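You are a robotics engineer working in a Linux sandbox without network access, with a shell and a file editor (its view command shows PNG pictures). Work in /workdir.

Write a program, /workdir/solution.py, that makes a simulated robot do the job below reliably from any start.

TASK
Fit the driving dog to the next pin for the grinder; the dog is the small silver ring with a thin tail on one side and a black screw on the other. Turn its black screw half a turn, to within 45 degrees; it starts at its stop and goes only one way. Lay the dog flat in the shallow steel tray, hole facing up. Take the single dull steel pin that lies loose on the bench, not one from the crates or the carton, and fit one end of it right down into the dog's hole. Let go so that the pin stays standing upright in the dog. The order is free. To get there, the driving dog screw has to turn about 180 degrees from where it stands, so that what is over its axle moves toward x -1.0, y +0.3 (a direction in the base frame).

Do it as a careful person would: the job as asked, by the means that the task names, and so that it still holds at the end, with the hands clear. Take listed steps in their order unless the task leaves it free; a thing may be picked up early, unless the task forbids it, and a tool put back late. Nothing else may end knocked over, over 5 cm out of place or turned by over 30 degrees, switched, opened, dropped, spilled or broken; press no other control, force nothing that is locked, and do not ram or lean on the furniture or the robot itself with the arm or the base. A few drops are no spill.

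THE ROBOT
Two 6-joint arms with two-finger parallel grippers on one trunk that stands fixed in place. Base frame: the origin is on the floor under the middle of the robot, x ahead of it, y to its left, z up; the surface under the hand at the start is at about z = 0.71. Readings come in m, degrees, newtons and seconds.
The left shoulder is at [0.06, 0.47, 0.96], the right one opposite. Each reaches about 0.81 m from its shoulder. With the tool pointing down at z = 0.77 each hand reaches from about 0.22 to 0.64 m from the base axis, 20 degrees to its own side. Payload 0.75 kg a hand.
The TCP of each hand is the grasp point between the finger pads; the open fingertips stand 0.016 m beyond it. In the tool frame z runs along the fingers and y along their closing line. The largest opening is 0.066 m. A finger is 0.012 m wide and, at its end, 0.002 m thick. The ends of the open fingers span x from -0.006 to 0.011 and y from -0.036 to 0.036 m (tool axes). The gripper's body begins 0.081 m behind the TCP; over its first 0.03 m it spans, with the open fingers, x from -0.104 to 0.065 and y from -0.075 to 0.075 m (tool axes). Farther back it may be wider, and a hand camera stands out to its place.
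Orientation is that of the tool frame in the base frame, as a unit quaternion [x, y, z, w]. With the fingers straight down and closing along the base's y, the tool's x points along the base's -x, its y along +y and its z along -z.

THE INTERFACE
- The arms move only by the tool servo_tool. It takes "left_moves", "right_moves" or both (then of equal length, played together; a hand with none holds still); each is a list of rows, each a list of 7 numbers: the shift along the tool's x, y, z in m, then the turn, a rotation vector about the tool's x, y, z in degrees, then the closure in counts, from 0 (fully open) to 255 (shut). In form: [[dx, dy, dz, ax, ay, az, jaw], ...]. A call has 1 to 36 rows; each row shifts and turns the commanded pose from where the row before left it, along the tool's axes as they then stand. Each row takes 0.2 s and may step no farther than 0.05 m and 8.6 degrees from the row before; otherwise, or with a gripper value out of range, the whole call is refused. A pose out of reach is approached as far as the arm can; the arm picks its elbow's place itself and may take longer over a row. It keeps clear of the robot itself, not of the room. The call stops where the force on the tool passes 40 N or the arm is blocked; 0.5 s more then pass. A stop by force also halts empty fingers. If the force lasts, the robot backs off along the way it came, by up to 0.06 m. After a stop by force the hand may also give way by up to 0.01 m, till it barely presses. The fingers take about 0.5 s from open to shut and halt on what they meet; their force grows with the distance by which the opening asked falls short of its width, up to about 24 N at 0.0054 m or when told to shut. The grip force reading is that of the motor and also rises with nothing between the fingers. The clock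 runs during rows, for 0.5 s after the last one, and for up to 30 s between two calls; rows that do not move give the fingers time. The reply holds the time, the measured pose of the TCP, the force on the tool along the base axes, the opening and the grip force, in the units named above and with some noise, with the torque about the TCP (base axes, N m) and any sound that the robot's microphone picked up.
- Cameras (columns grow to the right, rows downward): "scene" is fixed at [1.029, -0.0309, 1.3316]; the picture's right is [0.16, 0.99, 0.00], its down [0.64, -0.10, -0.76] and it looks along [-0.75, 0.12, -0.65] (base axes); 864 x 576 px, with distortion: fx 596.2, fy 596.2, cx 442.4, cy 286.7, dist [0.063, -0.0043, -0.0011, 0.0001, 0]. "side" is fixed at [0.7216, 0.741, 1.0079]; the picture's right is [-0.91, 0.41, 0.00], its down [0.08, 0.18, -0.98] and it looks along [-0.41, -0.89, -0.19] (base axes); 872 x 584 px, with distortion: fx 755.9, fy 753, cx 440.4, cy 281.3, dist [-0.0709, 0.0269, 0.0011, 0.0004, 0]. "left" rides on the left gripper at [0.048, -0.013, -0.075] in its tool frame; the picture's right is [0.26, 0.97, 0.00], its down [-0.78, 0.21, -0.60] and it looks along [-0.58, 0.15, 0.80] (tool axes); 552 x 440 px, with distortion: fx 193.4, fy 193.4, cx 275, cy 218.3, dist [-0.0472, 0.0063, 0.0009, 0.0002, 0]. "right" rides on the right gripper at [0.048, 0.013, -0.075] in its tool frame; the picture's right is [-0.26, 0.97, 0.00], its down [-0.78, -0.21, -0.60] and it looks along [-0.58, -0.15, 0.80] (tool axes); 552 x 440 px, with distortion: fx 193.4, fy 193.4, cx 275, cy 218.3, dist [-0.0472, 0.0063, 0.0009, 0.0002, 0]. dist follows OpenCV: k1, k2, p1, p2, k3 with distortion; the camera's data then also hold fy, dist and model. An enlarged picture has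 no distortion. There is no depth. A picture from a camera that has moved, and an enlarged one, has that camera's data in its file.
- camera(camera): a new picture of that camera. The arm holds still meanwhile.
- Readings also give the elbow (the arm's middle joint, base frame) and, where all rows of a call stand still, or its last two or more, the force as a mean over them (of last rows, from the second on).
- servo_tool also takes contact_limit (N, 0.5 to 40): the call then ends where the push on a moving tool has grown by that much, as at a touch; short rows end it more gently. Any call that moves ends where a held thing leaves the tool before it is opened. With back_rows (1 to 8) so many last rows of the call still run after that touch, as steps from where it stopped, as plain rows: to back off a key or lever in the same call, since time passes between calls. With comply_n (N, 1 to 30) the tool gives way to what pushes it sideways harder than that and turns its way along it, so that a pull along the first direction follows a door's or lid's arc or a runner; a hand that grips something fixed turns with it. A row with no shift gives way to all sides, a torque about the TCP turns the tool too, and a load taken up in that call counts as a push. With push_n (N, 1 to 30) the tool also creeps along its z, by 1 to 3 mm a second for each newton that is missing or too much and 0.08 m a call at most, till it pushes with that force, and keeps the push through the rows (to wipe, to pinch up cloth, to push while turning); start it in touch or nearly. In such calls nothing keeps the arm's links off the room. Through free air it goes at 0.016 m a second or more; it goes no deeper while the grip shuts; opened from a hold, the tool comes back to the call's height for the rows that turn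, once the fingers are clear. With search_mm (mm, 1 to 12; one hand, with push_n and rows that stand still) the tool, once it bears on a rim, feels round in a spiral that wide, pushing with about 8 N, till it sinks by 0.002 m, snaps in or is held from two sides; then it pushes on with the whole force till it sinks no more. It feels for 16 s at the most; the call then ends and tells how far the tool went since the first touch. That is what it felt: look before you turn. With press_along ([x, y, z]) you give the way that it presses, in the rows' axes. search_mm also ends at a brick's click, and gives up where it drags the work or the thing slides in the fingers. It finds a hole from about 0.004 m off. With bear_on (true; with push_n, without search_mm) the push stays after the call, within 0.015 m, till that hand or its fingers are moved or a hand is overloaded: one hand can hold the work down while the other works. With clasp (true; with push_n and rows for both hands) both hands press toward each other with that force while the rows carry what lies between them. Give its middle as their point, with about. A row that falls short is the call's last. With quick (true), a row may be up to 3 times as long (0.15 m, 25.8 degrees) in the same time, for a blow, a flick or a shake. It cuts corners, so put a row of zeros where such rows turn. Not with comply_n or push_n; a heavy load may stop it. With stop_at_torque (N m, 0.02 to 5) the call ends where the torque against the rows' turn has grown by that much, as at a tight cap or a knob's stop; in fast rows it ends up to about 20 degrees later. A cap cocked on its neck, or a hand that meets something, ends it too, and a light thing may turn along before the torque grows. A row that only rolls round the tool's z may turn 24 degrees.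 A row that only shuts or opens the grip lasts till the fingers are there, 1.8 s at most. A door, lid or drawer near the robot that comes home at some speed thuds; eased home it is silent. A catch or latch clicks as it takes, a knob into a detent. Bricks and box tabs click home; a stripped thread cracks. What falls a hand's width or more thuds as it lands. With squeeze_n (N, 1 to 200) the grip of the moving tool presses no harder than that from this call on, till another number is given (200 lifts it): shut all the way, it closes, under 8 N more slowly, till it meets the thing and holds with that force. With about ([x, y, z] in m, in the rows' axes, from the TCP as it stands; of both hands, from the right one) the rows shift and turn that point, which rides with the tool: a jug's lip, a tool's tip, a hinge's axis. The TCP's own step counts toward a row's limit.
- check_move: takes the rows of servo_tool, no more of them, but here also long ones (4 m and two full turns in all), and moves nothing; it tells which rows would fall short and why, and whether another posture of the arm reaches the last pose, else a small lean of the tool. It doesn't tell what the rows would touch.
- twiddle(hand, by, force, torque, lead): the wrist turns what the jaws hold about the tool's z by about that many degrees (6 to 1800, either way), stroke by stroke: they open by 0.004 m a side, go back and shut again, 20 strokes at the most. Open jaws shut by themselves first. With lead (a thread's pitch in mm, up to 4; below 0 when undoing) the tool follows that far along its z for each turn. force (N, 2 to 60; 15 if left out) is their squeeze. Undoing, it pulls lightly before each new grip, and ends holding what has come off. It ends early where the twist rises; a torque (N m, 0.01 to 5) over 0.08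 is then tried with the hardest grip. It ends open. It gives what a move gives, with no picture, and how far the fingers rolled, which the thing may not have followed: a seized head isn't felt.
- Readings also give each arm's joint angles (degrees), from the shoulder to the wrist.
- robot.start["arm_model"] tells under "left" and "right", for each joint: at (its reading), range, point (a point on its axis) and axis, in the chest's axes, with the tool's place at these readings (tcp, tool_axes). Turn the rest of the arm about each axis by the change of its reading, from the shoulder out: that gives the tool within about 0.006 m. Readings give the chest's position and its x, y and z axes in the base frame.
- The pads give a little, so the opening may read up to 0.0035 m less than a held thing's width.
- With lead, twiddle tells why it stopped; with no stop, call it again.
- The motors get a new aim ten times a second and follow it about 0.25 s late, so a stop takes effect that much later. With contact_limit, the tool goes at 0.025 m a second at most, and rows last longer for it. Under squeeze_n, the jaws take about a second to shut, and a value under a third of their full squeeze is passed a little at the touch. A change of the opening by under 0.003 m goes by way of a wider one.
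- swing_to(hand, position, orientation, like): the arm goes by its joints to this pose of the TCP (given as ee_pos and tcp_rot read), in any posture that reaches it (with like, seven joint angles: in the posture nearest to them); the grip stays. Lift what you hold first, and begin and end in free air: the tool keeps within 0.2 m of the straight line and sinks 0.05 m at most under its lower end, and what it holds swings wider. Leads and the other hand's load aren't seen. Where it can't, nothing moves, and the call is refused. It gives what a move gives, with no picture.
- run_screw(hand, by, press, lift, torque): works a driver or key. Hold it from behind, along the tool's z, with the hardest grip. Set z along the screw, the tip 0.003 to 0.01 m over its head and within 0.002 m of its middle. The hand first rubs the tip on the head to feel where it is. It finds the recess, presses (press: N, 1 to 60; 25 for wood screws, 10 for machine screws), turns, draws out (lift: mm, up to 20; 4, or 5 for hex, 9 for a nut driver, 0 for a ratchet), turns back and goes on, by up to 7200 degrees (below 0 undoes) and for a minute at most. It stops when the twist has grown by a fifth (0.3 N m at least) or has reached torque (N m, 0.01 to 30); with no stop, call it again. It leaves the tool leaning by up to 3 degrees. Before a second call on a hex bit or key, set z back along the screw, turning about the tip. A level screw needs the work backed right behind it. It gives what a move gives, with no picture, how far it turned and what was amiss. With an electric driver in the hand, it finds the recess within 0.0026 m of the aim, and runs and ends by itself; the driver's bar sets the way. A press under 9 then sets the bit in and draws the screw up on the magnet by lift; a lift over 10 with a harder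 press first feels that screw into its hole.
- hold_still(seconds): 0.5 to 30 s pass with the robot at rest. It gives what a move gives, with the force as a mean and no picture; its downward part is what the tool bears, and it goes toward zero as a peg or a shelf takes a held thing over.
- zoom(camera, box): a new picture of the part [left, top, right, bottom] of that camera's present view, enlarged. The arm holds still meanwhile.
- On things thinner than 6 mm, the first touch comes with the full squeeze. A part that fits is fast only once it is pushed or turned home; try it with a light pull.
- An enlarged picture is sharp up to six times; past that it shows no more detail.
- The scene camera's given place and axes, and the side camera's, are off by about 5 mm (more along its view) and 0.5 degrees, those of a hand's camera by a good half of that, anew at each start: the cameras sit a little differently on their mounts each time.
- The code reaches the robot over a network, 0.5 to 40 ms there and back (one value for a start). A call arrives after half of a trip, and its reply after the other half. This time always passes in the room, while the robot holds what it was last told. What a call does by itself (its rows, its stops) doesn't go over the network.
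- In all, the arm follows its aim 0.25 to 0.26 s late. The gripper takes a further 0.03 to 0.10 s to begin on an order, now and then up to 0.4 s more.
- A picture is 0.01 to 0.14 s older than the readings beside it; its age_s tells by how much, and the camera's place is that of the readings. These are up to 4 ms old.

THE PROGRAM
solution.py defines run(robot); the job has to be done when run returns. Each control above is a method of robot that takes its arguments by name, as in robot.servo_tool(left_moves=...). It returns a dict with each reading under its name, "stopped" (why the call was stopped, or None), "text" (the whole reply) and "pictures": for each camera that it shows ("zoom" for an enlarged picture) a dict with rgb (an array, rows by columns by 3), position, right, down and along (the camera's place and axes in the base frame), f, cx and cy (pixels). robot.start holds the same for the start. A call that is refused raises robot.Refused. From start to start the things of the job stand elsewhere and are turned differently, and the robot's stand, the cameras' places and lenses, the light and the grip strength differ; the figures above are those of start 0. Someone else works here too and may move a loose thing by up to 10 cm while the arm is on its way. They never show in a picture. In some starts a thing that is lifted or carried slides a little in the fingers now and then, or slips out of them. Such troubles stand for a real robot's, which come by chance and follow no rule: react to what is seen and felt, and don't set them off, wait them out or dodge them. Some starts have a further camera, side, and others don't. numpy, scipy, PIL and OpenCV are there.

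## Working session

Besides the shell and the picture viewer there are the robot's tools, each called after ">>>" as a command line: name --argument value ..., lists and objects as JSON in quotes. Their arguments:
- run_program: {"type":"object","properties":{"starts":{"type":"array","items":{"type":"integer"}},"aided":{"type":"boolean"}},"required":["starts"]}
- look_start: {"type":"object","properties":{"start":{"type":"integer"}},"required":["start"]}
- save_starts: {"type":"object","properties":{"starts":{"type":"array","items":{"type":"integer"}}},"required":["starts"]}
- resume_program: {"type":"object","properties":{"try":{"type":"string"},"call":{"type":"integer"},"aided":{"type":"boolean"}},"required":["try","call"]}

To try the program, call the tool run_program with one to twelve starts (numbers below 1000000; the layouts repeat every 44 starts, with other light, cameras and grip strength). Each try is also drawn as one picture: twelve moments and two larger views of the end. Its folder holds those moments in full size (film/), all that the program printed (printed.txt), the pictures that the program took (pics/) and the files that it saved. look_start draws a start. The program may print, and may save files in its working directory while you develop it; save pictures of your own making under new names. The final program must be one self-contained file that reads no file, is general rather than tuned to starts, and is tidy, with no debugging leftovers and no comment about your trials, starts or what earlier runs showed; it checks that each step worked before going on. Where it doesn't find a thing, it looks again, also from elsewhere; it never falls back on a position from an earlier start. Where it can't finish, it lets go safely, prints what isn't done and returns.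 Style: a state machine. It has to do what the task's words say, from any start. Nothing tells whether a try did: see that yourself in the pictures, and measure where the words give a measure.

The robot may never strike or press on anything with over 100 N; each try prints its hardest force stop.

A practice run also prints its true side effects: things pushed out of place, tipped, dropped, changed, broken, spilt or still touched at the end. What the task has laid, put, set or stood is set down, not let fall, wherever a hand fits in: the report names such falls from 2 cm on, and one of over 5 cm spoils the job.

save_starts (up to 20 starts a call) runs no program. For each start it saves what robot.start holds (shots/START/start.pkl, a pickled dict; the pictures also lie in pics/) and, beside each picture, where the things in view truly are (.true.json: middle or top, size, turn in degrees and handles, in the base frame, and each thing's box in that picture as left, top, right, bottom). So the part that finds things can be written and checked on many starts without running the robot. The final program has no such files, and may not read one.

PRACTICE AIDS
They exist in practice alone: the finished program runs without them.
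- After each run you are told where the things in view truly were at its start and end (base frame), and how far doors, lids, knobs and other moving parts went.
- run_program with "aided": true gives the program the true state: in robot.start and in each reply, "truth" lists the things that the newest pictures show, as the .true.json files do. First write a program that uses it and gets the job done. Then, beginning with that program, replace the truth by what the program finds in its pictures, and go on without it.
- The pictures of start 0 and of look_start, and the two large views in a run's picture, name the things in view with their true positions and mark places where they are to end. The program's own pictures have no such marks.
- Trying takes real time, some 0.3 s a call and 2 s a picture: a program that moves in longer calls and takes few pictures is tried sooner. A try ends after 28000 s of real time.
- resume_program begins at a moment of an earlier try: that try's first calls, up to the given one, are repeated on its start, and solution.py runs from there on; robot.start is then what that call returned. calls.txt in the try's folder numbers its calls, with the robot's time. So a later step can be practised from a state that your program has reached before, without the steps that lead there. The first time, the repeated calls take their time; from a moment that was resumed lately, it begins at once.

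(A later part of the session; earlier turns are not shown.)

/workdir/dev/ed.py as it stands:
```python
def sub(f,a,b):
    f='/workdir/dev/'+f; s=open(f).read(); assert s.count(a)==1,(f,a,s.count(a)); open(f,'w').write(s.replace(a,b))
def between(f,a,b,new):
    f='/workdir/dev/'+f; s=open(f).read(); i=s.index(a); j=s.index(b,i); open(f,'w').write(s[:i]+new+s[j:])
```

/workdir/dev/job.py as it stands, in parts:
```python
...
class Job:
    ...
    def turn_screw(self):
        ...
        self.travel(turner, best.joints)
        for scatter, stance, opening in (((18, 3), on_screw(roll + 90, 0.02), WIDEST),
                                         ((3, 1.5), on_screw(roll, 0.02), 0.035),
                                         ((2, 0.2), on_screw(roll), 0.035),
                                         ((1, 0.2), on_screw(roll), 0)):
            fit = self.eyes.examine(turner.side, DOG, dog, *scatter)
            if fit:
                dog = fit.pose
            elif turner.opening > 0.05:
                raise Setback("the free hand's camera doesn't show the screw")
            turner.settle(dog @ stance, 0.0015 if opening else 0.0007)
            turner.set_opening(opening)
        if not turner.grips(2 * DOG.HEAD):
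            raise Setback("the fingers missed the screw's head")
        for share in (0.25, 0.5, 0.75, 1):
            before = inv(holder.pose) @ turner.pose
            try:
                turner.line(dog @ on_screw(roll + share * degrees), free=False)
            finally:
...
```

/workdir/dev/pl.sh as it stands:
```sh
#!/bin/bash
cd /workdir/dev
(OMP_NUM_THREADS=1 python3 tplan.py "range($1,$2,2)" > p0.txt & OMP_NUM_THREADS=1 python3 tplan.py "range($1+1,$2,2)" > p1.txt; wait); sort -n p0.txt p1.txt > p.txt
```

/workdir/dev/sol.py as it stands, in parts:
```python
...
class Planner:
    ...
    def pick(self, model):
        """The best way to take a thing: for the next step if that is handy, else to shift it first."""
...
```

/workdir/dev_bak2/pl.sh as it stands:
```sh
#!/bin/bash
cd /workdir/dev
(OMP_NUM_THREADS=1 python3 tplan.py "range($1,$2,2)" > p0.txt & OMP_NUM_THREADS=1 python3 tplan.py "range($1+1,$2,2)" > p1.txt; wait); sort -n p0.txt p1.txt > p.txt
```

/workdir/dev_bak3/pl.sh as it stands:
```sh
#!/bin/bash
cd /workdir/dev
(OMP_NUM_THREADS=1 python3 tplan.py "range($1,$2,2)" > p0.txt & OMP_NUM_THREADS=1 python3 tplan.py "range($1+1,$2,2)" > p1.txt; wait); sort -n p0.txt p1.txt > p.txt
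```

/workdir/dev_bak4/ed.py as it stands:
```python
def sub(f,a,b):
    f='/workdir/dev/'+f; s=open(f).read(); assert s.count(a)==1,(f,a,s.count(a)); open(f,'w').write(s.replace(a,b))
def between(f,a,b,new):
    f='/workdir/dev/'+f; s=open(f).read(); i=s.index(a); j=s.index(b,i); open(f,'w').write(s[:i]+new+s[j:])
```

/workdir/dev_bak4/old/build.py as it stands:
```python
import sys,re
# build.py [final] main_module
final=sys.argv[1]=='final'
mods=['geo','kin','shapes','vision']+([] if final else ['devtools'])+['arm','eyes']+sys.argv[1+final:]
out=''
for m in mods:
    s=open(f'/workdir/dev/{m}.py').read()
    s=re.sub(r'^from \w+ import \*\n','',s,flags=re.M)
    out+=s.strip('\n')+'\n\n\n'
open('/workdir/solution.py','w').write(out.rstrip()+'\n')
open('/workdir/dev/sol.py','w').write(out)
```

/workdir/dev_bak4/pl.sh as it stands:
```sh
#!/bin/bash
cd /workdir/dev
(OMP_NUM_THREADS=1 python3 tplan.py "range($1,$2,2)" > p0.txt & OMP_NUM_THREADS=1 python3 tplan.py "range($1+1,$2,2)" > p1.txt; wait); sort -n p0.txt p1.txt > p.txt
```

```bash
cd /workdir/dev; python3 build.py; time ./pl.sh 0 44; grep -E "NO|FAIL|LOOP|Error" p.txt | cut -c1-300; cut -c1-260 p.txt | head -50
```

```text
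 0 bins1 | l:dog c8.0 tilt20 lean-8 [z0.06 dq120X] meet(0.36,0.00,0.05,y-90,p35,r-90)c1.9 [z0.06 dq74X] laid | r:pin c11.0 tilt-15 lean0 [z0.14 dq86X] ins c7.2 a0 skew-22 rel-86 q2 60 q5 -27 -21 view d0.30 az-89 2s
 1 bins1 | r:dog c4.9 tilt40 lean0 [z0.07 dq19] meet(0.48,-0.14,0.07,y110,p15,r-90)c2.8 [z0.09 dq38] laid | r:pin c6.1 tilt-30 lean0 [z0.13 dq105] ins c4.4 a-30 skew0 rel66 q2 46 q5 42 37 view d0.46 az-38 2s
 2 bins1 | l:dog c5.4 tilt20 lean0 [z0.06 dq35] meet(0.42,0.14,0.05,y-110,p25,r-90)c2.3 [z0.07 dq94] laid | r:pin~ c18.0 tilt15 lean0 aside(0.42,0.00,-80) [z0.06 dq90] | l:pin c6.6 tilt-30 lean0 [z0.13 dq100] ins c4.3 a30 skew0 rel-53 q2 48 q5 41 36 view d0.42
 3 bins1 | l:dog c4.5 tilt40 lean0 [z0.07 dq24] meet(0.42,0.07,0.07,y-110,p15,r-90)c1.9 [z0.07 dq107X] laid | r:pin~ c23.2 tilt-29 lean-16 aside(0.42,0.07,40) [z0.06 dq38] | l:pin c6.4 tilt-30 lean0 [z0.13 dq119] ins c4.4 a-30 skew0 rel80 q2 43 q5 44 38 view d
 4 bins1 | l:dog c5.0 tilt40 lean0 [z0.07 dq41] meet(0.36,-0.00,0.07,y-90,p25,r-90)c1.9 [z0.07 dq75] laid | r:pin c5.3 tilt-22 lean0 [z0.13 dq106X] ins c2.9 a0 skew0 rel-127 q2 45 q5 -47 -35 view d0.30 az-125 2s
 5 bins1 | r:dog c5.7 tilt20 lean0 [z0.06 dq85] meet(0.36,-0.00,0.05,y90,p25,r-90)c1.8 [z0.08 dq113] laid | r:pin c6.8 tilt-15 lean0 [z0.12 dq91X] ins c4.2 a0 skew0 rel6 q2 36 q5 -25 -53 view d0.30 az-85 2s
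 6 bins1 | l:dog c5.0 tilt30 lean0 [z0.06 dq79X] meet(0.36,-0.07,0.05,y-70,p35,r-90)c2.2 [z0.06 dq76X] laid | r:pin c5.3 tilt-22 lean0 [z0.13 dq99X] ins c3.1 a0 skew0 rel-109 q2 46 q5 -37 -30 view d0.30 az-91 2s
 7 bins1 | r:dog c7.0 tilt30 lean0 [z0.07 dq67X] meet(0.42,-0.00,0.07,y90,p25,r-90)c1.8 [z0.07 dq75] laid | r:pin c7.9 tilt-22 lean0 [z0.13 dq93] ins c4.7 a-30 skew0 rel61 q2 56 q5 42 40 view d0.38 az-57 2s
 8 bins0 | l:dog c4.8 tilt40 lean0 [z0.08 dq38] meet(0.36,0.14,0.05,y-90,p25,r-90)c2.2 [z0.07 dq77X] laid | r:pin~ c18.2 tilt30 lean0 aside(0.42,0.04,-80) [z0.06 dq74] | l:pin c6.4 tilt-30 lean0 [z0.13 dq147X] ins c4.6 a-30 skew0 rel47 q2 45 q5 -39 -37 view d0
 9 bins0 | l:dog c10.8 tilt19 lean16 [z0.06 dq29] meet(0.42,0.00,0.05,y-110,p25,r-90)c1.7 [z0.07 dq76] laid | r:pin~ c23.1 tilt-29 lean16 aside(0.45,0.00,100) [z0.06 dq27] | l:pin c6.9 tilt-30 lean0 [z0.13 dq94] ins c4.5 a30 skew0 rel-52 q2 51 q5 42 35 view d0
10 bins0 | r:dog c10.3 tilt19 lean16 [z0.06 dq69] meet(0.36,0.07,0.05,y90,p25,r-90)c1.8 [z0.08 dq145] laid | r:pin c6.3 tilt-30 lean0 [z0.13 dq120] ins c4.5 a30 skew0 rel-56 q2 52 q5 42 35 view d0.30 az-120 2s
11 bins1 | r:dog c5.3 tilt20 lean0 [z0.06 dq73X] meet(0.36,-0.14,0.05,y90,p25,r-90)c2.5 [z0.06 dq86X] laid | r:pin c6.1 tilt-30 lean0 [z0.13 dq94] ins c4.5 a30 skew0 rel-64 q2 48 q5 42 36 view d0.30 az-121 2s
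12 bins1 | r:dog c5.1 tilt20 lean0 [z0.07 dq53] meet(0.36,-0.00,0.07,y90,p15,r-90)c1.9 [z0.07 dq36] laid | r:pin c11.7 tilt-21 lean16 [z0.17 dq117X] ins c4.2 a-30 skew0 rel68 q2 44 q5 -44 -43 view d0.38 az-67 2s
13 bins1 | r:dog c4.9 tilt30 lean0 [z0.07 dq113] meet(0.42,-0.00,0.05,y110,p25,r-90)c1.7 [z0.06 dq60] laid | r:pin c6.1 tilt-30 lean0 [z0.13 dq123] ins c4.6 a-30 skew0 rel61 q2 50 q5 42 35 view d0.38 az-49 2s
14 bins1 | l:dog~ c15.0 tilt0 lean0 aside(0.31,0.07,-100) [z0.06 dq110] | l:dog c4.2 tilt40 lean0 [z0.07 dq37] meet(0.36,0.00,0.07,y-90,p25,r-90)c1.9 [z0.07 dq68] laid | r:pin c5.3 tilt-22 lean0 [z0.13 dq113X] ins c2.9 a0 skew0 rel-122 q2 46 q5 -43 -32 view d0
15 bins1 | r:dog~ c15.9 tilt0 lean0 aside(0.31,-0.17,-80) [z0.06 dq44] | r:dog c4.3 tilt30 lean0 [z0.07 dq125X] meet(0.36,-0.14,0.07,y90,p25,r-90)c2.1 [z0.07 dq63] laid | r:pin c6.2 tilt-22 lean0 [z0.13 dq107X] ins c2.4 a0 skew0 rel76 q2 32 q5 -40 -49 view d0.
16 bins1 | l:dog c5.2 tilt40 lean0 [z0.07 dq22] meet(0.36,-0.07,0.07,y-90,p15,r-90)c1.9 [z0.07 dq69] laid | r:pin c4.6 tilt-30 lean0 [z0.13 dq118X] ins c2.7 a0 skew0 rel-116 q2 35 q5 -40 -31 view d0.30 az-102 2s
17 bins1 | l:dog c5.3 tilt30 lean0 [z0.06 dq81] meet(0.30,-0.07,0.05,y-90,p25,r-50)c2.9 [z0.06 dq84] laid | r:pin c5.3 tilt-22 lean0 [z0.12 dq132X] ins c2.7 a0 skew0 rel-149 q2 44 q5 -57 -39 view d0.30 az-103 2s
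18 bins1 | r:dog c4.9 tilt30 lean0 [z0.07 dq19] meet(0.42,-0.14,0.07,y110,p15,r-90)c2.1 [z0.07 dq28] laid | r:pin c5.9 tilt-30 lean0 [z0.13 dq101X] ins c3.9 a-15 skew0 rel76 q2 35 q5 -32 -34 view d0.38 az-69 1s
19 bins0 | l:dog c5.2 tilt20 lean0 [z0.06 dq110X] meet(0.36,0.00,0.05,y-90,p25,r-90)c2.0 [z0.06 dq72] laid | r:pin c7.3 tilt-15 lean0 [z0.12 dq116X] ins c3.9 a0 skew0 rel-127 q2 57 q5 -43 -31 view d0.30 az-91 1s
20 bins1 | r:dog~ c16.4 tilt-15 lean0 aside(0.31,-0.03,-100) [z0.06 dq73] | l:dog c5.2 tilt30 lean0 [z0.06 dq77] meet(0.36,0.00,0.05,y-90,p35,r-90)c1.9 [z0.06 dq88X] laid | r:pin c7.5 tilt-15 lean0 [z0.13 dq104X] ins c4.3 a15 skew0 rel-80 q2 56 q5 -34 -36 view
21 bins1 | r:dog c5.7 tilt40 lean0 [z0.06 dq58] meet(0.42,0.07,0.05,y90,p25,r-90)c1.8 [z0.08 dq28] laid | r:pin c5.8 tilt-30 lean0 [z0.13 dq145] ins c4.0 a-30 skew0 rel60 q2 36 q5 41 42 view d0.38 az-57 1s
22 bins1 | l:dog~ c17.6 tilt0 lean0 aside(0.42,0.04,0) [z0.06 dq22] | l:dog c6.8 tilt30 lean0 [z0.06 dq95X] meet(0.36,0.00,0.05,y-90,p35,r-90)c1.9 [z0.06 dq85X] laid | r:pin c8.3 tilt-15 lean0 [z0.13 dq87X] ins c5.4 a0 skew0 rel-95 q2 59 q5 -26 -25 view d0.30 
23 bins1 | l:dog c4.8 tilt30 lean0 [z0.06 dq54] meet(0.48,0.00,0.05,y-90,p25,r-90)c2.1 [z0.06 dq74X] laid | l:pin c10.4 tilt-29 lean-16 [z0.13 dq151] ins c4.5 a-30 skew0 rel61 q2 41 q5 -41 -39 view d0.50 az101 1s
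24 bins0 | r:dog c6.2 tilt30 lean0 [z0.07 dq26] meet(0.42,-0.07,0.07,y110,p15,r-90)c1.9 [z0.07 dq99X] laid | r:pin c6.3 tilt-30 lean0 [z0.12 dq243] ins c5.3 a-30 skew0 rel8 q2 52 q5 -37 -34 view d0.38 az-53 2s
25 bins1 | r:dog c7.3 tilt30 lean-8 [z0.07 dq18] meet(0.48,-0.07,0.07,y110,p15,r-90)c2.0 [z0.07 dq17] laid | r:pin c6.0 tilt-22 lean0 [z0.13 dq110X] ins c3.3 a-15 skew0 rel82 q2 36 q5 -44 -48 view d0.42 az-64 2s
26 bins1 | r:dog c5.6 tilt30 lean0 [z0.07 dq119] meet(0.42,-0.14,0.07,y110,p15,r-90)c2.2 [z0.07 dq74] laid | r:pin c5.5 tilt-30 lean0 [z0.13 dq68] ins c4.9 a30 skew0 rel0 q2 55 q5 38 34 view d0.34 az-118 2s
27 bins1 | r:dog~ c15.6 tilt0 lean0 aside(0.35,-0.17,-60) [z0.06 dq41] | r:dog c4.3 tilt30 lean0 [z0.09 dq116X] meet(0.36,-0.14,0.07,y90,p25,r-90)c2.1 [z0.07 dq57] laid | r:pin c5.7 tilt-30 lean0 [z0.12 dq201] ins c4.0 a-15 skew0 rel69 q2 32 q5 -32 -36 view d0
28 bins1 | r:dog c5.6 tilt30 lean0 [z0.07 dq46] meet(0.36,-0.00,0.07,y90,p15,r-90)c1.9 [z0.07 dq66] laid | r:pin c8.1 tilt-22 lean0 [z0.13 dq89] ins c5.4 a-30 skew0 rel56 q2 52 q5 41 42 view d0.38 az-59 2s
29 bins1 | l:dog~ c16.4 tilt-15 lean0 aside(0.31,0.00,-100) [z0.06 dq94] | l:dog c4.6 tilt30 lean0 [z0.07 dq57] meet(0.36,0.00,0.07,y-90,p25,r-90)c1.9 [z0.07 dq70X] laid | r:pin c5.7 tilt-22 lean0 [z0.13 dq98X] ins c3.1 a0 skew0 rel-82 q2 40 q5 -33 -38 view d0
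30 bins1 | l:dog c11.8 tilt20 lean8 [z0.06 dq72] meet(0.42,0.00,0.05,y-90,p35,r-90)c2.0 [z0.06 dq122] laid | r:pin~ c17.6 tilt15 lean0 aside(0.42,-0.03,-80) [z0.06 dq101] | l:pin c7.2 tilt-30 lean0 [z0.13 dq79] ins c5.0 a30 skew0 rel-37 q2 57 q5 43 34 view d0.
31 bins1 | l:dog c10.2 tilt40 lean-8 [z0.07 dq37] meet(0.42,0.07,0.07,y-110,p25,r-90)c2.0 [z0.09 dq96X] laid | r:pin c5.8 tilt-22 lean0 [z0.13 dq114X] ins c3.2 a0 skew0 rel-82 q2 40 q5 -33 -38 view d0.30 az-90 2s
32 bins1 | l:dog~ c17.2 tilt15 lean0 aside(0.45,0.11,20) [z0.06 dq145] | l:dog c5.6 tilt40 lean0 [z0.08 dq110X] meet(0.42,0.07,0.05,y-90,p25,r-110)c2.6 [z0.08 dq85] laid | l:pin c7.3 tilt-30 lean0 [z0.12 dq86] ins c5.1 a30 skew0 rel-52 q2 57 q5 44 34 view d0.3
33 bins0 | l:dog c4.2 tilt40 lean0 [z0.07 dq34] meet(0.48,0.07,0.07,y-90,p25,r-90)c2.7 [z0.07 dq30] laid | r:pin~ c18.6 tilt15 lean0 aside(0.45,0.00,-100) [z0.06 dq59] | l:pin c6.7 tilt-30 lean0 [z0.13 dq121] ins c4.1 a30 skew0 rel-61 q2 34 q5 41 42 view d0.46
34 bins1 | r:dog c5.9 tilt30 lean0 [z0.06 dq34] meet(0.42,-0.07,0.05,y110,p25,r-90)c1.9 [z0.06 dq59] laid | r:pin c5.8 tilt-30 lean0 [z0.13 dq103] ins c4.4 a-30 skew0 rel73 q2 51 q5 43 35 view d0.42 az-52 1s
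35 bins0 | r:dog c5.6 tilt40 lean0 [z0.07 dq18] meet(0.36,-0.07,0.07,y90,p15,r-90)c1.9 [z0.07 dq76X] laid | r:pin c5.7 tilt-30 lean0 [z0.12 dq98] ins c4.6 a30 skew0 rel-61 q2 52 q5 42 35 view d0.30 az-114 2s
36 bins1 | r:dog c9.2 tilt20 lean8 [z0.06 dq96] meet(0.36,-0.07,0.05,y90,p25,r-90)c2.0 [z0.06 dq140] laid | r:pin c7.6 tilt-22 lean0 [z0.13 dq80] ins c5.0 a30 skew0 rel-32 q2 55 q5 38 40 view d0.30 az-118 2s
37 bins1 | r:dog c5.8 tilt20 lean0 [z0.06 dq62X] meet(0.36,0.07,0.05,y70,p35,r-90)c1.8 [z0.06 dq76X] laid | r:pin c6.2 tilt-30 lean0 [z0.13 dq98] ins c4.4 a-30 skew0 rel68 q2 50 q5 42 35 view d0.38 az-62 2s
38 bins1 | l:dog~ c17.2 tilt0 lean0 aside(0.45,0.04,0) [z0.06 dq84] | l:dog c4.4 tilt30 lean0 [z0.06 dq88X] meet(0.42,0.00,0.05,y-70,p35,r-90)c2.4 [z0.06 dq75X] laid | r:pin c8.7 tilt-15 lean0 [z0.13 dq106X] ins c5.3 a0 skew-22 rel-75 q2 58 q5 -29 -27 view d0.
39 bins1 | r:dog c6.5 tilt30 lean0 [z0.07 dq59] meet(0.48,-0.07,0.07,y110,p15,r-90)c2.0 [z0.07 dq57] laid | r:pin c5.5 tilt-30 lean0 [z0.13 dq63] ins c4.7 a30 skew0 rel0 q2 54 q5 37 34 view d0.30 az-115 2s
40 bins1 | r:dog~ c22.3 tilt-29 lean-16 aside(0.35,-0.14,-60) [z0.06 dq36] | r:dog c5.0 tilt30 lean0 [z0.09 dq116X] meet(0.36,-0.07,0.07,y90,p25,r-90)c1.9 [z0.07 dq81X] laid | r:pin c5.9 tilt-30 lean0 [z0.13 dq121] ins c4.3 a30 skew0 rel-67 q2 44 q5 42 37 view
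41 bins1 | r:dog c4.7 tilt30 lean0 [z0.07 dq68] meet(0.42,0.00,0.07,y110,p15,r-90)c1.8 [z0.07 dq29] laid | r:pin c4.5 tilt-30 lean0 [z0.13 dq124X] ins c2.3 a0 skew0 rel107 q2 28 q5 -48 -43 view d0.34 az-94 2s
42 bins1 | r:dog c5.5 tilt20 lean0 [z0.06 dq80] meet(0.36,-0.00,0.05,y90,p25,r-90)c1.8 [z0.06 dq86] laid | r:pin c6.4 tilt-30 lean0 [z0.13 dq105] ins c4.3 a-30 skew0 rel55 q2 48 q5 41 36 view d0.38 az-65 2s
43 bins1 | l:dog c6.6 tilt20 lean0 [z0.08 dq123X] meet(0.36,-0.00,0.05,y-90,p35,r-90)c1.9 [z0.06 dq82X] laid | r:pin c6.2 tilt-22 lean0 [z0.13 dq75X] ins c3.7 a0 skew0 rel-110 q2 49 q5 -34 -27 view d0.30 az-95 1s
real	1m5.642s
user	1m52.816s
sys	0m7.487s
```

```bash
cd /workdir/dev; time ./pl.sh 44 220; grep -E "NO|FAIL|LOOP|Error" p.txt | cut -c1-330; wc -l p.txt
```

```text
 3 bins1 pin->[ 0.69 -0.06] | l:dog c4.5 tilt40 lean0 [z0.07 dq24] meet(0.42,0.07,0.07,y-110,p15,r-90)c1.9 [z0.07 dq107X] laid FAIL nopick 3s
 3 bins1 pin->[ 0.7  -0.04] | l:dog c4.5 tilt40 lean0 [z0.07 dq24] meet(0.42,0.07,0.07,y-110,p15,r-90)c1.9 [z0.07 dq107X] laid FAIL nopick 2s
176 p.txt
real	3m50.230s
user	6m59.391s
sys	0m23.705s
```

```bash
cd /workdir/dev; python3 - <<'E'
from ed import *
sub('job.py','''            elif turner.opening > 0.05:
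                raise Setback''','''            elif turner.opening > 0.05:
                self.pick = self.pick._replace(working=False)
                raise Setback''')
E
python3 build.py
```

```text
(no output)
```

>>> run_program --starts '[100,101,102,103,104,105,106,107,108,109,110,111]'

```text
start 100: the program ran to its end; ended at 302 s after 127 calls; force stops 0; side effects: none; picture: runs/050_start100/film.png
truly, at the start (base frame, m): driving dog screw middle [0.319, 0.028, 0.717], turned to 0.0 degrees (shut 0.0, open 450.0); driving dog middle [0.311, -0.016, 0.717], turned 80.0 degrees; steel tray top [0.508, -0.029, 0.713], turned 175.0 degrees; unground steel pin middle [0.238, -0.189, 0.716], turned -97.0 degrees; driving dog bore top [0.314, 0.0, 0.71], turned 60.0 degrees; steel tray middle [0.508, -0.029, 0.722], turned 175.0 degrees; tool drawer middle [0.415, -0.15, 0.607], slid to 0.0 (shut 0.0, open 0.3); supplies drawer middle [0.415, 0.35, 0.607], slid to 0.0 (shut 0.0, open 0.3)
truly, at the end (base frame, m): driving dog screw middle [0.521, -0.023, 0.721], turned to 181.0 degrees (shut 0.0, open 450.0); driving dog middle [0.476, -0.027, 0.721], turned 6.0 degrees; steel tray top [0.508, -0.029, 0.713], turned 175.0 degrees; unground steel pin middle [0.493, -0.026, 0.789], turned 82.0 degrees; driving dog bore top [0.493, -0.026, 0.714], turned -14.0 degrees; red reject bin middle [0.63, -0.44, 0.772], turned -90.0 degrees; grey pin crate middle [0.668, 0.689, 0.858], turned 97.0 degrees
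truly, parts that move: driving dog screw turns from 0 (shut) to 450 (open) degrees: 0 at the start, 0 to 181 on the way, 181 at the end; tool drawer slides from 0 (shut) to 300 (open) mm: 0 at the start, 0 to 0 on the way, 0 at the end; supplies drawer slides from 0 (shut) to 300 (open) mm: 0 at the start, 0 to 0 on the way, 0 at the end; screw tip slides from 0 (shut) to 1 (open) mm: 0.5 at the start, 0.5 to 0.5 on the way, 0.5 at the end; comparator arm turns from 0 (shut) to 100 (open) degrees: 100 at the start, 100 to 100 on the way, 100 at the end
Done: the screw is turned by 180 degrees and the pin stands in the dog, in the tray.

start 101: the program ran to its end; ended at 325 s after 132 calls; force stops 0; side effects: none; picture: runs/050_start101/film.png
truly, at the start (base frame, m): driving dog screw middle [0.456, 0.077, 0.717], turned to 0.0 degrees (shut 0.0, open 450.0); driving dog middle [0.431, 0.039, 0.717], turned 57.0 degrees; steel tray top [0.616, -0.174, 0.713], turned -149.0 degrees; unground steel pin middle [0.364, -0.149, 0.716], turned 100.0 degrees; driving dog bore top [0.44, 0.053, 0.71], turned 37.0 degrees; supplies drawer middle [0.465, 0.3, 0.607], slid to 0.0 (shut 0.0, open 0.3); steel tray middle [0.616, -0.174, 0.722], turned -149.0 degrees; tool drawer middle [0.465, -0.2, 0.607], slid to 0.0 (shut 0.0, open 0.3)
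truly, at the end (base frame, m): driving dog screw middle [0.631, -0.184, 0.721], turned to 180.4 degrees (shut 0.0, open 450.0); driving dog middle [0.586, -0.182, 0.721], turned -1.0 degrees; steel tray top [0.616, -0.174, 0.713], turned -149.0 degrees; unground steel pin middle [0.602, -0.183, 0.789], turned 9.0 degrees; driving dog bore top [0.602, -0.183, 0.714], turned -21.0 degrees; red reject bin middle [0.68, -0.49, 0.772], turned -90.0 degrees; grey pin crate middle [0.718, 0.639, 0.858], turned 97.0 degrees; ground steel pin middle [0.723, 0.647, 0.832], turned 7.0 degrees; ground steel pin middle [0.721, 0.659, 0.832], turned 7.0 degrees; steel tray middle [0.616, -0.174, 0.722], turned -149.0 degrees; ground steel pin middle [0.718, 0.671, 0.832], turned -173.0 degrees; ground steel pin middle [0.718, 0.684, 0.832], turned -173.0 degrees
truly, parts that move: driving dog screw turns from 0 (shut) to 450 (open) degrees: 0 at the start, 0 to 180.4 on the way, 180.4 at the end; supplies drawer slides from 0 (shut) to 300 (open) mm: 0 at the start, 0 to 0 on the way, 0 at the end; tool drawer slides from 0 (shut) to 300 (open) mm: 0 at the start, 0 to 0 on the way, 0 at the end; screw tip slides from 0 (shut) to 1 (open) mm: 0.5 at the start, 0.5 to 0.5 on the way, 0.5 at the end; comparator plunger slides from 0 (shut) to 5 (open) mm: -0 at the start, -0 to -0 on the way, -0 at the end; comparator arm turns from 0 (shut) to 100 (open) degrees: 100 at the start, 100 to 100 on the way, 100 at the end
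Done: the screw is turned by 180 degrees and the pin stands in the dog, in the tray.

start 102: the program ran to its end; ended at 326 s after 136 calls; force stops 0; side effects: none; picture: runs/050_start102/film.png
truly, at the start (base frame, m): driving dog screw middle [0.347, 0.147, 0.717], turned to 0.0 degrees (shut 0.0, open 450.0); driving dog middle [0.303, 0.139, 0.717], turned 9.0 degrees; steel tray top [0.537, 0.041, 0.713], turned 17.0 degrees; unground steel pin middle [0.284, -0.152, 0.716], turned -116.0 degrees; driving dog bore top [0.319, 0.142, 0.71], turned -11.0 degrees; tool drawer middle [0.415, -0.05, 0.607], slid to 0.0 (shut 0.0, open 0.3); steel tray middle [0.537, 0.041, 0.722], turned 17.0 degrees
truly, at the end (base frame, m): driving dog screw middle [0.524, 0.054, 0.721], turned to 181.5 degrees (shut 0.0, open 450.0); driving dog middle [0.497, 0.018, 0.721], turned 53.0 degrees; steel tray top [0.537, 0.041, 0.713], turned 17.0 degrees; unground steel pin middle [0.506, 0.032, 0.789], turned -97.0 degrees; driving dog bore top [0.507, 0.032, 0.714], turned 33.0 degrees; red reject bin middle [0.63, -0.34, 0.772], turned -90.0 degrees
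truly, parts that move: driving dog screw turns from 0 (shut) to 450 (open) degrees: 0 at the start, 0 to 181.5 on the way, 181.5 at the end; tool drawer slides from 0 (shut) to 300 (open) mm: 0 at the start, 0 to 0 on the way, 0 at the end; supplies drawer slides from 0 (shut) to 300 (open) mm: 0 at the start, 0 to 0 on the way, 0 at the end; screw tip slides from 0 (shut) to 1 (open) mm: 0.5 at the start, 0.5 to 0.5 on the way, 0.5 at the end
GRIP: the dog doesn't show where it was
Done: the screw is turned by 180 degrees and the pin stands in the dog, in the tray.

start 103: the program ran to its end; ended at 332 s after 144 calls; force stops 0; side effects: none; picture: runs/050_start103/film.png
truly, at the start (base frame, m): driving dog screw middle [0.329, -0.091, 0.717], turned to 0.0 degrees (shut 0.0, open 450.0); driving dog middle [0.289, -0.07, 0.717], turned -27.0 degrees; steel tray top [0.502, -0.071, 0.713], turned 44.0 degrees; unground steel pin middle [0.357, -0.254, 0.716], turned 29.0 degrees; driving dog bore top [0.304, -0.078, 0.71], turned -47.0 degrees; red reject bin middle [0.63, -0.49, 0.772], turned -90.0 degrees; steel tray middle [0.502, -0.071, 0.722], turned 44.0 degrees; index card middle [0.74, -0.26, 0.711], turned -90.0 degrees; tool drawer middle [0.415, -0.2, 0.607], slid to 0.0 (shut 0.0, open 0.3); ink pad middle [0.82, -0.42, 0.718], turned 180.0 degrees; rubber stamp middle [0.75, -0.12, 0.749], turned 90.0 degrees
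truly, at the end (base frame, m): driving dog screw middle [0.478, -0.067, 0.721], turned to 178.8 degrees (shut 0.0, open 450.0); driving dog middle [0.477, -0.112, 0.721], turned 88.0 degrees; steel tray top [0.502, -0.071, 0.713], turned 44.0 degrees; unground steel pin middle [0.477, -0.095, 0.789], turned 48.0 degrees; driving dog bore top [0.477, -0.095, 0.714], turned 68.0 degrees; red reject bin middle [0.63, -0.49, 0.772], turned -90.0 degrees; grey pin crate middle [0.668, 0.639, 0.858], turned 97.0 degrees; lower grey crate middle [0.668, 0.639, 0.761], turned 97.0 degrees
truly, parts that move: driving dog screw turns from 0 (shut) to 450 (open) degrees: 0 at the start, 0 to 178.8 on the way, 178.8 at the end; tool drawer slides from 0 (shut) to 300 (open) mm: 0 at the start, 0 to 0 on the way, 0 at the end; supplies drawer slides from 0 (shut) to 300 (open) mm: 0 at the start, 0 to 0 on the way, 0 at the end; screw tip slides from 0 (shut) to 1 (open) mm: 0.5 at the start, 0.5 to 0.5 on the way, 0.5 at the end; comparator plunger slides from 0 (shut) to 5 (open) mm: -0 at the start, -0 to -0 on the way, -0 at the end
Done: the screw is turned by 180 degrees and the pin stands in the dog, in the tray.

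start 104: the program ran to its end; ended at 312 s after 135 calls; force stops 0; side effects: none; picture: runs/050_start104/film.png
truly, at the start (base frame, m): driving dog screw middle [0.327, -0.047, 0.717], turned to 0.0 degrees (shut 0.0, open 450.0); driving dog middle [0.327, -0.002, 0.717], turned -90.0 degrees; steel tray top [0.498, -0.025, 0.713], turned -159.0 degrees; unground steel pin middle [0.285, -0.18, 0.716], turned -135.0 degrees; driving dog bore top [0.327, -0.019, 0.71], turned -110.0 degrees; red reject bin middle [0.63, -0.44, 0.772], turned -90.0 degrees; steel tray middle [0.498, -0.025, 0.722], turned -159.0 degrees; tool drawer middle [0.415, -0.15, 0.607], slid to 0.0 (shut 0.0, open 0.3); index card middle [0.74, -0.21, 0.711], turned -90.0 degrees; ink pad middle [0.82, -0.37, 0.718], turned 180.0 degrees
truly, at the end (base frame, m): driving dog screw middle [0.453, -0.085, 0.721], turned to 180.5 degrees (shut 0.0, open 450.0); driving dog middle [0.453, -0.04, 0.721], turned -90.0 degrees; steel tray top [0.498, -0.025, 0.713], turned -159.0 degrees; unground steel pin middle [0.453, -0.056, 0.789], turned 117.0 degrees; driving dog bore top [0.453, -0.056, 0.714], turned -110.0 degrees; red reject bin middle [0.63, -0.44, 0.772], turned -90.0 degrees; grey pin crate middle [0.668, 0.689, 0.858], turned 97.0 degrees
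truly, parts that move: driving dog screw turns from 0 (shut) to 450 (open) degrees: 0 at the start, 0 to 180.5 on the way, 180.5 at the end; tool drawer slides from 0 (shut) to 300 (open) mm: 0 at the start, 0 to 0 on the way, 0 at the end; supplies drawer slides from 0 (shut) to 300 (open) mm: 0 at the start, 0 to 0 on the way, 0 at the end; comparator plunger slides from 0 (shut) to 5 (open) mm: -0 at the start, -0 to -0 on the way, -0 at the end; screw tip slides from 0 (shut) to 1 (open) mm: 0.5 at the start, 0.5 to 0.5 on the way, 0.5 at the end
GRIP: the dog has left the left hand
RECOVER: the left arm was stopped: stopped (left hand): the held thing left the tool; the commanded pose is now the measured one
Done: the screw is turned by 180 degrees and the pin stands in the dog, in the tray.

start 105: the program ran to its end; ended at 295 s after 123 calls; force stops 0; side effects: none; picture: runs/050_start105/film.png
truly, at the start (base frame, m): driving dog screw middle [0.282, -0.098, 0.717], turned to 0.0 degrees (shut 0.0, open 450.0); driving dog middle [0.291, -0.054, 0.717], turned -102.0 degrees; steel tray top [0.482, 0.008, 0.713], turned -173.0 degrees; unground steel pin middle [0.371, -0.149, 0.716], turned 11.0 degrees; driving dog bore top [0.288, -0.07, 0.71], turned -122.0 degrees; steel tray middle [0.482, 0.008, 0.722], turned -173.0 degrees; tool drawer middle [0.415, -0.1, 0.607], slid to 0.0 (shut 0.0, open 0.3); red reject bin middle [0.63, -0.39, 0.772], turned -90.0 degrees
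truly, at the end (base frame, m): driving dog screw middle [0.427, -0.038, 0.721], turned to 182.4 degrees (shut 0.0, open 450.0); driving dog middle [0.437, 0.006, 0.721], turned -102.0 degrees; steel tray top [0.482, 0.008, 0.713], turned -173.0 degrees; unground steel pin middle [0.433, -0.01, 0.789], turned 151.0 degrees; driving dog bore top [0.433, -0.01, 0.714], turned -122.0 degrees; red reject bin middle [0.63, -0.39, 0.772], turned -90.0 degrees; grey pin crate middle [0.668, 0.739, 0.858], turned 97.0 degrees; supplies drawer middle [0.415, 0.4, 0.607], slid to 0.0 (shut 0.0, open 0.3)
truly, parts that move: driving dog screw turns from 0 (shut) to 450 (open) degrees: 0 at the start, 0 to 182.4 on the way, 182.4 at the end; tool drawer slides from 0 (shut) to 300 (open) mm: 0 at the start, 0 to 0 on the way, 0 at the end; supplies drawer slides from 0 (shut) to 300 (open) mm: 0 at the start, 0 to 0 on the way, 0 at the end; screw tip slides from 0 (shut) to 1 (open) mm: 0.5 at the start, 0.5 to 0.5 on the way, 0.5 at the end
Done: the screw is turned by 180 degrees and the pin stands in the dog, in the tray.

start 106: the program ran to its end; ended at 284 s after 123 calls; force stops 0; side effects: none; picture: runs/050_start106/film.png
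truly, at the start (base frame, m): driving dog screw middle [0.37, -0.121, 0.717], turned to 0.0 degrees (shut 0.0, open 450.0); driving dog middle [0.381, -0.165, 0.717], turned 103.0 degrees; steel tray top [0.557, -0.183, 0.713], turned 76.0 degrees; unground steel pin middle [0.327, -0.283, 0.716], turned 6.0 degrees; driving dog bore top [0.377, -0.149, 0.71], turned 83.0 degrees; steel tray middle [0.557, -0.183, 0.722], turned 76.0 degrees; red reject bin middle [0.63, -0.49, 0.772], turned -90.0 degrees; index card middle [0.74, -0.26, 0.711], turned -90.0 degrees; supplies drawer middle [0.415, 0.3, 0.607], slid to 0.0 (shut 0.0, open 0.3)
truly, at the end (base frame, m): driving dog screw middle [0.534, -0.115, 0.721], turned to 180.6 degrees (shut 0.0, open 450.0); driving dog middle [0.549, -0.157, 0.721], turned 110.0 degrees; steel tray top [0.557, -0.183, 0.713], turned 76.0 degrees; unground steel pin middle [0.544, -0.142, 0.789], turned -84.0 degrees; driving dog bore top [0.543, -0.142, 0.714], turned 90.0 degrees; red reject bin middle [0.63, -0.49, 0.772], turned -90.0 degrees; grey pin crate middle [0.668, 0.639, 0.858], turned 97.0 degrees; steel tray middle [0.557, -0.183, 0.722], turned 76.0 degrees; lower grey crate middle [0.668, 0.639, 0.761], turned 97.0 degrees
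truly, parts that move: driving dog screw turns from 0 (shut) to 450 (open) degrees: 0 at the start, 0 to 180.7 on the way, 180.6 at the end; supplies drawer slides from 0 (shut) to 300 (open) mm: 0 at the start, 0 to 0 on the way, 0 at the end; screw tip slides from 0 (shut) to 1 (open) mm: 0.5 at the start, 0.5 to 0.5 on the way, 0.5 at the end; comparator plunger slides from 0 (shut) to 5 (open) mm: -0 at the start, -0 to -0 on the way, -0 at the end; tool drawer slides from 0 (shut) to 300 (open) mm: 0 at the start, 0 to 0 on the way, 0 at the end; comparator arm turns from 0 (shut) to 100 (open) degrees: 100 at the start, 100 to 100 on the way, 100 at the end
Done: the screw is turned by 180 degrees and the pin stands in the dog, in the tray.

start 107: the program ran to its end; ended at 335 s after 142 calls; force stops 0; side effects: none; picture: runs/050_start107/film.png
truly, at the start (base frame, m): driving dog screw middle [0.316, 0.119, 0.717], turned to 0.0 degrees (shut 0.0, open 450.0); driving dog middle [0.314, 0.075, 0.717], turned 87.0 degrees; steel tray top [0.549, 0.06, 0.713], turned -48.0 degrees; unground steel pin middle [0.435, -0.156, 0.716], turned 80.0 degrees; driving dog bore top [0.315, 0.091, 0.71], turned 67.0 degrees; steel tray middle [0.549, 0.06, 0.722], turned -48.0 degrees; supplies drawer middle [0.415, 0.4, 0.607], slid to 0.0 (shut 0.0, open 0.3); rubber stamp middle [0.75, -0.02, 0.749], turned 90.0 degrees; index card middle [0.74, -0.16, 0.711], turned -90.0 degrees; red reject bin middle [0.63, -0.39, 0.772], turned -90.0 degrees
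truly, at the end (base frame, m): driving dog screw middle [0.536, 0.015, 0.721], turned to 182.3 degrees (shut 0.0, open 450.0); driving dog middle [0.529, 0.059, 0.721], turned -81.0 degrees; steel tray top [0.549, 0.06, 0.713], turned -48.0 degrees; unground steel pin middle [0.532, 0.043, 0.789], turned 138.0 degrees; driving dog bore top [0.532, 0.043, 0.714], turned -101.0 degrees; red reject bin middle [0.63, -0.39, 0.772], turned -90.0 degrees; grey pin crate middle [0.668, 0.739, 0.858], turned 97.0 degrees; supplies drawer middle [0.415, 0.4, 0.607], slid to 0.0 (shut 0.0, open 0.3)
truly, parts that move: driving dog screw turns from 0 (shut) to 450 (open) degrees: 0 at the start, 0 to 182.3 on the way, 182.3 at the end; supplies drawer slides from 0 (shut) to 300 (open) mm: 0 at the start, 0 to 0 on the way, 0 at the end; comparator plunger slides from 0 (shut) to 5 (open) mm: -0 at the start, -0 to -0 on the way, -0 at the end; comparator arm turns from 0 (shut) to 100 (open) degrees: 100 at the start, 100 to 100 on the way, 100 at the end; screw tip slides from 0 (shut) to 1 (open) mm: 0.5 at the start, 0.5 to 0.5 on the way, 0.5 at the end
Done: the screw is turned by 180 degrees and the pin stands in the dog, in the tray.

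start 108: the program ran to its end; ended at 331 s after 147 calls; force stops 0; side effects: none; picture: runs/050_start108/film.png
truly, at the start (base frame, m): driving dog screw middle [0.314, -0.054, 0.717], turned to 0.0 degrees (shut 0.0, open 450.0); driving dog middle [0.276, -0.03, 0.717], turned -32.0 degrees; steel tray top [0.568, 0.083, 0.713], turned -110.0 degrees; unground steel pin middle [0.367, -0.142, 0.716], turned -131.0 degrees; driving dog bore top [0.29, -0.039, 0.71], turned -52.0 degrees; red reject bin middle [0.63, -0.44, 0.772], turned -90.0 degrees; steel tray middle [0.568, 0.083, 0.722], turned -110.0 degrees; index card middle [0.74, -0.21, 0.711], turned -90.0 degrees; tool drawer middle [0.415, -0.15, 0.607], slid to 0.0 (shut 0.0, open 0.3); supplies drawer middle [0.415, 0.35, 0.607], slid to 0.0 (shut 0.0, open 0.3); rubber stamp middle [0.75, -0.07, 0.749], turned 90.0 degrees; ink pad middle [0.82, -0.37, 0.718], turned 180.0 degrees
truly, at the end (base frame, m): driving dog screw middle [0.586, 0.017, 0.721], turned to 180.7 degrees (shut 0.0, open 450.0); driving dog middle [0.547, 0.04, 0.721], turned -30.0 degrees; steel tray top [0.569, 0.084, 0.713], turned -110.0 degrees; unground steel pin middle [0.561, 0.032, 0.789], turned 170.0 degrees; driving dog bore top [0.561, 0.032, 0.714], turned -50.0 degrees; red reject bin middle [0.63, -0.44, 0.772], turned -90.0 degrees; grey pin crate middle [0.668, 0.689, 0.858], turned 97.0 degrees; ground steel pin middle [0.672, 0.678, 0.822], turned -173.0 degrees; ground steel pin middle [0.673, 0.691, 0.822], turned -173.0 degrees
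truly, parts that move: driving dog screw turns from 0 (shut) to 450 (open) degrees: 0 at the start, 0 to 180.7 on the way, 180.7 at the end; tool drawer slides from 0 (shut) to 300 (open) mm: 0 at the start, 0 to 0 on the way, 0 at the end; supplies drawer slides from 0 (shut) to 300 (open) mm: 0 at the start, 0 to 0 on the way, 0 at the end; screw tip slides from 0 (shut) to 1 (open) mm: 0.5 at the start, 0.5 to 0.5 on the way, 0.5 at the end; comparator plunger slides from 0 (shut) to 5 (open) mm: -0 at the start, -0 to -0 on the way, -0 at the end; comparator arm turns from 0 (shut) to 100 (open) degrees: 100 at the start, 100 to 100 on the way, 100 at the end; comparator needle turns from -140 (shut) to 140 (open) degrees: -135 at the start, -135 to -135 on the way, -135 at the end
Done: the screw is turned by 180 degrees and the pin stands in the dog, in the tray.

start 109: the program ran to its end; ended at 293 s after 122 calls; force stops 0; side effects: none; picture: runs/050_start109/film.png
truly, at the start (base frame, m): driving dog screw middle [0.419, 0.087, 0.717], turned to 0.0 degrees (shut 0.0, open 450.0); driving dog middle [0.432, 0.043, 0.717], turned 106.0 degrees; steel tray top [0.533, -0.191, 0.713], turned -134.0 degrees; unground steel pin middle [0.305, -0.078, 0.716], turned 93.0 degrees; driving dog bore top [0.427, 0.059, 0.71], turned 86.0 degrees; steel tray middle [0.533, -0.191, 0.722], turned -134.0 degrees; tool drawer middle [0.399, -0.188, 0.607], slid to 0.0 (shut 0.0, open 0.3); hex key set middle [0.389, -0.021, 0.598], turned 45.0 degrees; spanner middle [0.247, -0.148, 0.588], turned 48.0 degrees
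truly, at the end (base frame, m): driving dog screw middle [0.529, -0.174, 0.721], turned to 180.5 degrees (shut 0.0, open 450.0); driving dog middle [0.523, -0.219, 0.721], turned 83.0 degrees; steel tray top [0.533, -0.191, 0.713], turned -134.0 degrees; unground steel pin middle [0.526, -0.203, 0.789], turned -177.0 degrees; driving dog bore top [0.525, -0.202, 0.714], turned 63.0 degrees; red reject bin middle [0.346, -0.544, 0.772], turned -135.0 degrees; index card middle [0.587, -0.46, 0.711], turned -135.0 degrees; rubber stamp middle [0.693, -0.368, 0.749], turned 45.0 degrees; steel tray middle [0.533, -0.191, 0.722], turned -134.0 degrees; ink pad middle [0.531, -0.629, 0.718], turned 135.0 degrees; paint brush middle [0.693, -0.523, 0.718], turned -137.0 degrees
truly, parts that move: driving dog screw turns from 0 (shut) to 450 (open) degrees: 0 at the start, 0 to 180.5 on the way, 180.5 at the end; tool drawer slides from 0 (shut) to 300 (open) mm: 0 at the start, 0 to 0 on the way, 0 at the end; supplies drawer slides from 0 (shut) to 300 (open) mm: 0 at the start, 0 to 0 on the way, 0 at the end; screw tip slides from 0 (shut) to 1 (open) mm: 0.5 at the start, 0.5 to 0.5 on the way, 0.5 at the end
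Done: the screw is turned by 180 degrees and the pin stands in the dog, in the tray.

start 110: the program ran to its end; ended at 319 s after 138 calls; force stops 0; side effects: none; picture: runs/050_start110/film.png
truly, at the start (base frame, m): driving dog screw middle [0.322, -0.048, 0.717], turned to 0.0 degrees (shut 0.0, open 450.0); driving dog middle [0.286, -0.021, 0.717], turned -35.0 degrees; steel tray top [0.607, 0.068, 0.713], turned 114.0 degrees; unground steel pin middle [0.304, -0.109, 0.716], turned -178.0 degrees; driving dog bore top [0.299, -0.031, 0.71], turned -55.0 degrees; red reject bin middle [0.63, -0.39, 0.772], turned -90.0 degrees; steel tray middle [0.607, 0.068, 0.722], turned 114.0 degrees; index card middle [0.74, -0.16, 0.711], turned -90.0 degrees; rubber stamp middle [0.75, -0.02, 0.749], turned 90.0 degrees
truly, at the end (base frame, m): driving dog screw middle [0.6, 0.032, 0.721], turned to 180.4 degrees (shut 0.0, open 450.0); driving dog middle [0.583, 0.074, 0.721], turned -68.0 degrees; steel tray top [0.607, 0.068, 0.713], turned 114.0 degrees; unground steel pin middle [0.589, 0.058, 0.789], turned 36.0 degrees; driving dog bore top [0.589, 0.058, 0.714], turned -88.0 degrees; red reject bin middle [0.63, -0.39, 0.772], turned -90.0 degrees; supplies drawer middle [0.415, 0.4, 0.607], slid to 0.0 (shut 0.0, open 0.3); grey pin crate middle [0.668, 0.739, 0.858], turned 97.0 degrees
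truly, parts that move: driving dog screw turns from 0 (shut) to 450 (open) degrees: 0 at the start, 0 to 180.4 on the way, 180.4 at the end; tool drawer slides from 0 (shut) to 300 (open) mm: 0 at the start, 0 to 0 on the way, 0 at the end; supplies drawer slides from 0 (shut) to 300 (open) mm: 0 at the start, 0 to 0 on the way, 0 at the end; screw tip slides from 0 (shut) to 1 (open) mm: 0.5 at the start, 0.5 to 0.5 on the way, 0.5 at the end; comparator arm turns from 0 (shut) to 100 (open) degrees: 100 at the start, 100 to 100 on the way, 100 at the end; comparator plunger slides from 0 (shut) to 5 (open) mm: -0 at the start, -0 to -0 on the way, -0 at the end
GRIP: the dog doesn't show where it was
Done: the screw is turned by 180 degrees and the pin stands in the dog, in the tray.

start 111: the program ran to its end; ended at 377 s after 158 calls; force stops 0; side effects: none; picture: runs/050_start111/film.png
truly, at the start (base frame, m): driving dog screw middle [0.453, -0.033, 0.717], turned to 0.0 degrees (shut 0.0, open 450.0); driving dog middle [0.447, 0.011, 0.717], turned -83.0 degrees; steel tray top [0.604, 0.293, 0.713], turned 165.0 degrees; unground steel pin middle [0.564, 0.038, 0.716], turned 92.0 degrees; driving dog bore top [0.449, -0.005, 0.71], turned -103.0 degrees; steel tray middle [0.604, 0.293, 0.722], turned 165.0 degrees; tool drawer middle [0.612, 0.046, 0.607], slid to 0.0 (shut 0.0, open 0.3)
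truly, at the end (base frame, m): driving dog screw middle [0.615, 0.281, 0.721], turned to 180.8 degrees (shut 0.0, open 450.0); driving dog middle [0.579, 0.308, 0.721], turned -37.0 degrees; steel tray top [0.604, 0.293, 0.713], turned 165.0 degrees; unground steel pin middle [0.592, 0.298, 0.789], turned -50.0 degrees; driving dog bore top [0.592, 0.298, 0.714], turned -57.0 degrees; comparator plunger middle [0.729, 0.559, 0.879], slid to -0.0 (shut 0.0, open 0.005); steel tray middle [0.604, 0.293, 0.722], turned 165.0 degrees; comparator arm middle [0.771, 0.601, 0.867], turned to 100.0 degrees (shut 0.0, open 100.0)
truly, parts that move: driving dog screw turns from 0 (shut) to 450 (open) degrees: 0 at the start, 0 to 180.8 on the way, 180.8 at the end; tool drawer slides from 0 (shut) to 300 (open) mm: 0 at the start, 0 to 0 on the way, 0 at the end; comparator plunger slides from 0 (shut) to 5 (open) mm: -0 at the start, -0 to -0 on the way, -0 at the end; comparator arm turns from 0 (shut) to 100 (open) degrees: 100 at the start, 100 to 100 on the way, 100 at the end; screw tip slides from 0 (shut) to 1 (open) mm: 0.5 at the start, 0.5 to 0.5 on the way, 0.5 at the end
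GRIP: the dog doesn't show where it was
Done: the screw is turned by 180 degrees and the pin stands in the dog, in the tray.
```

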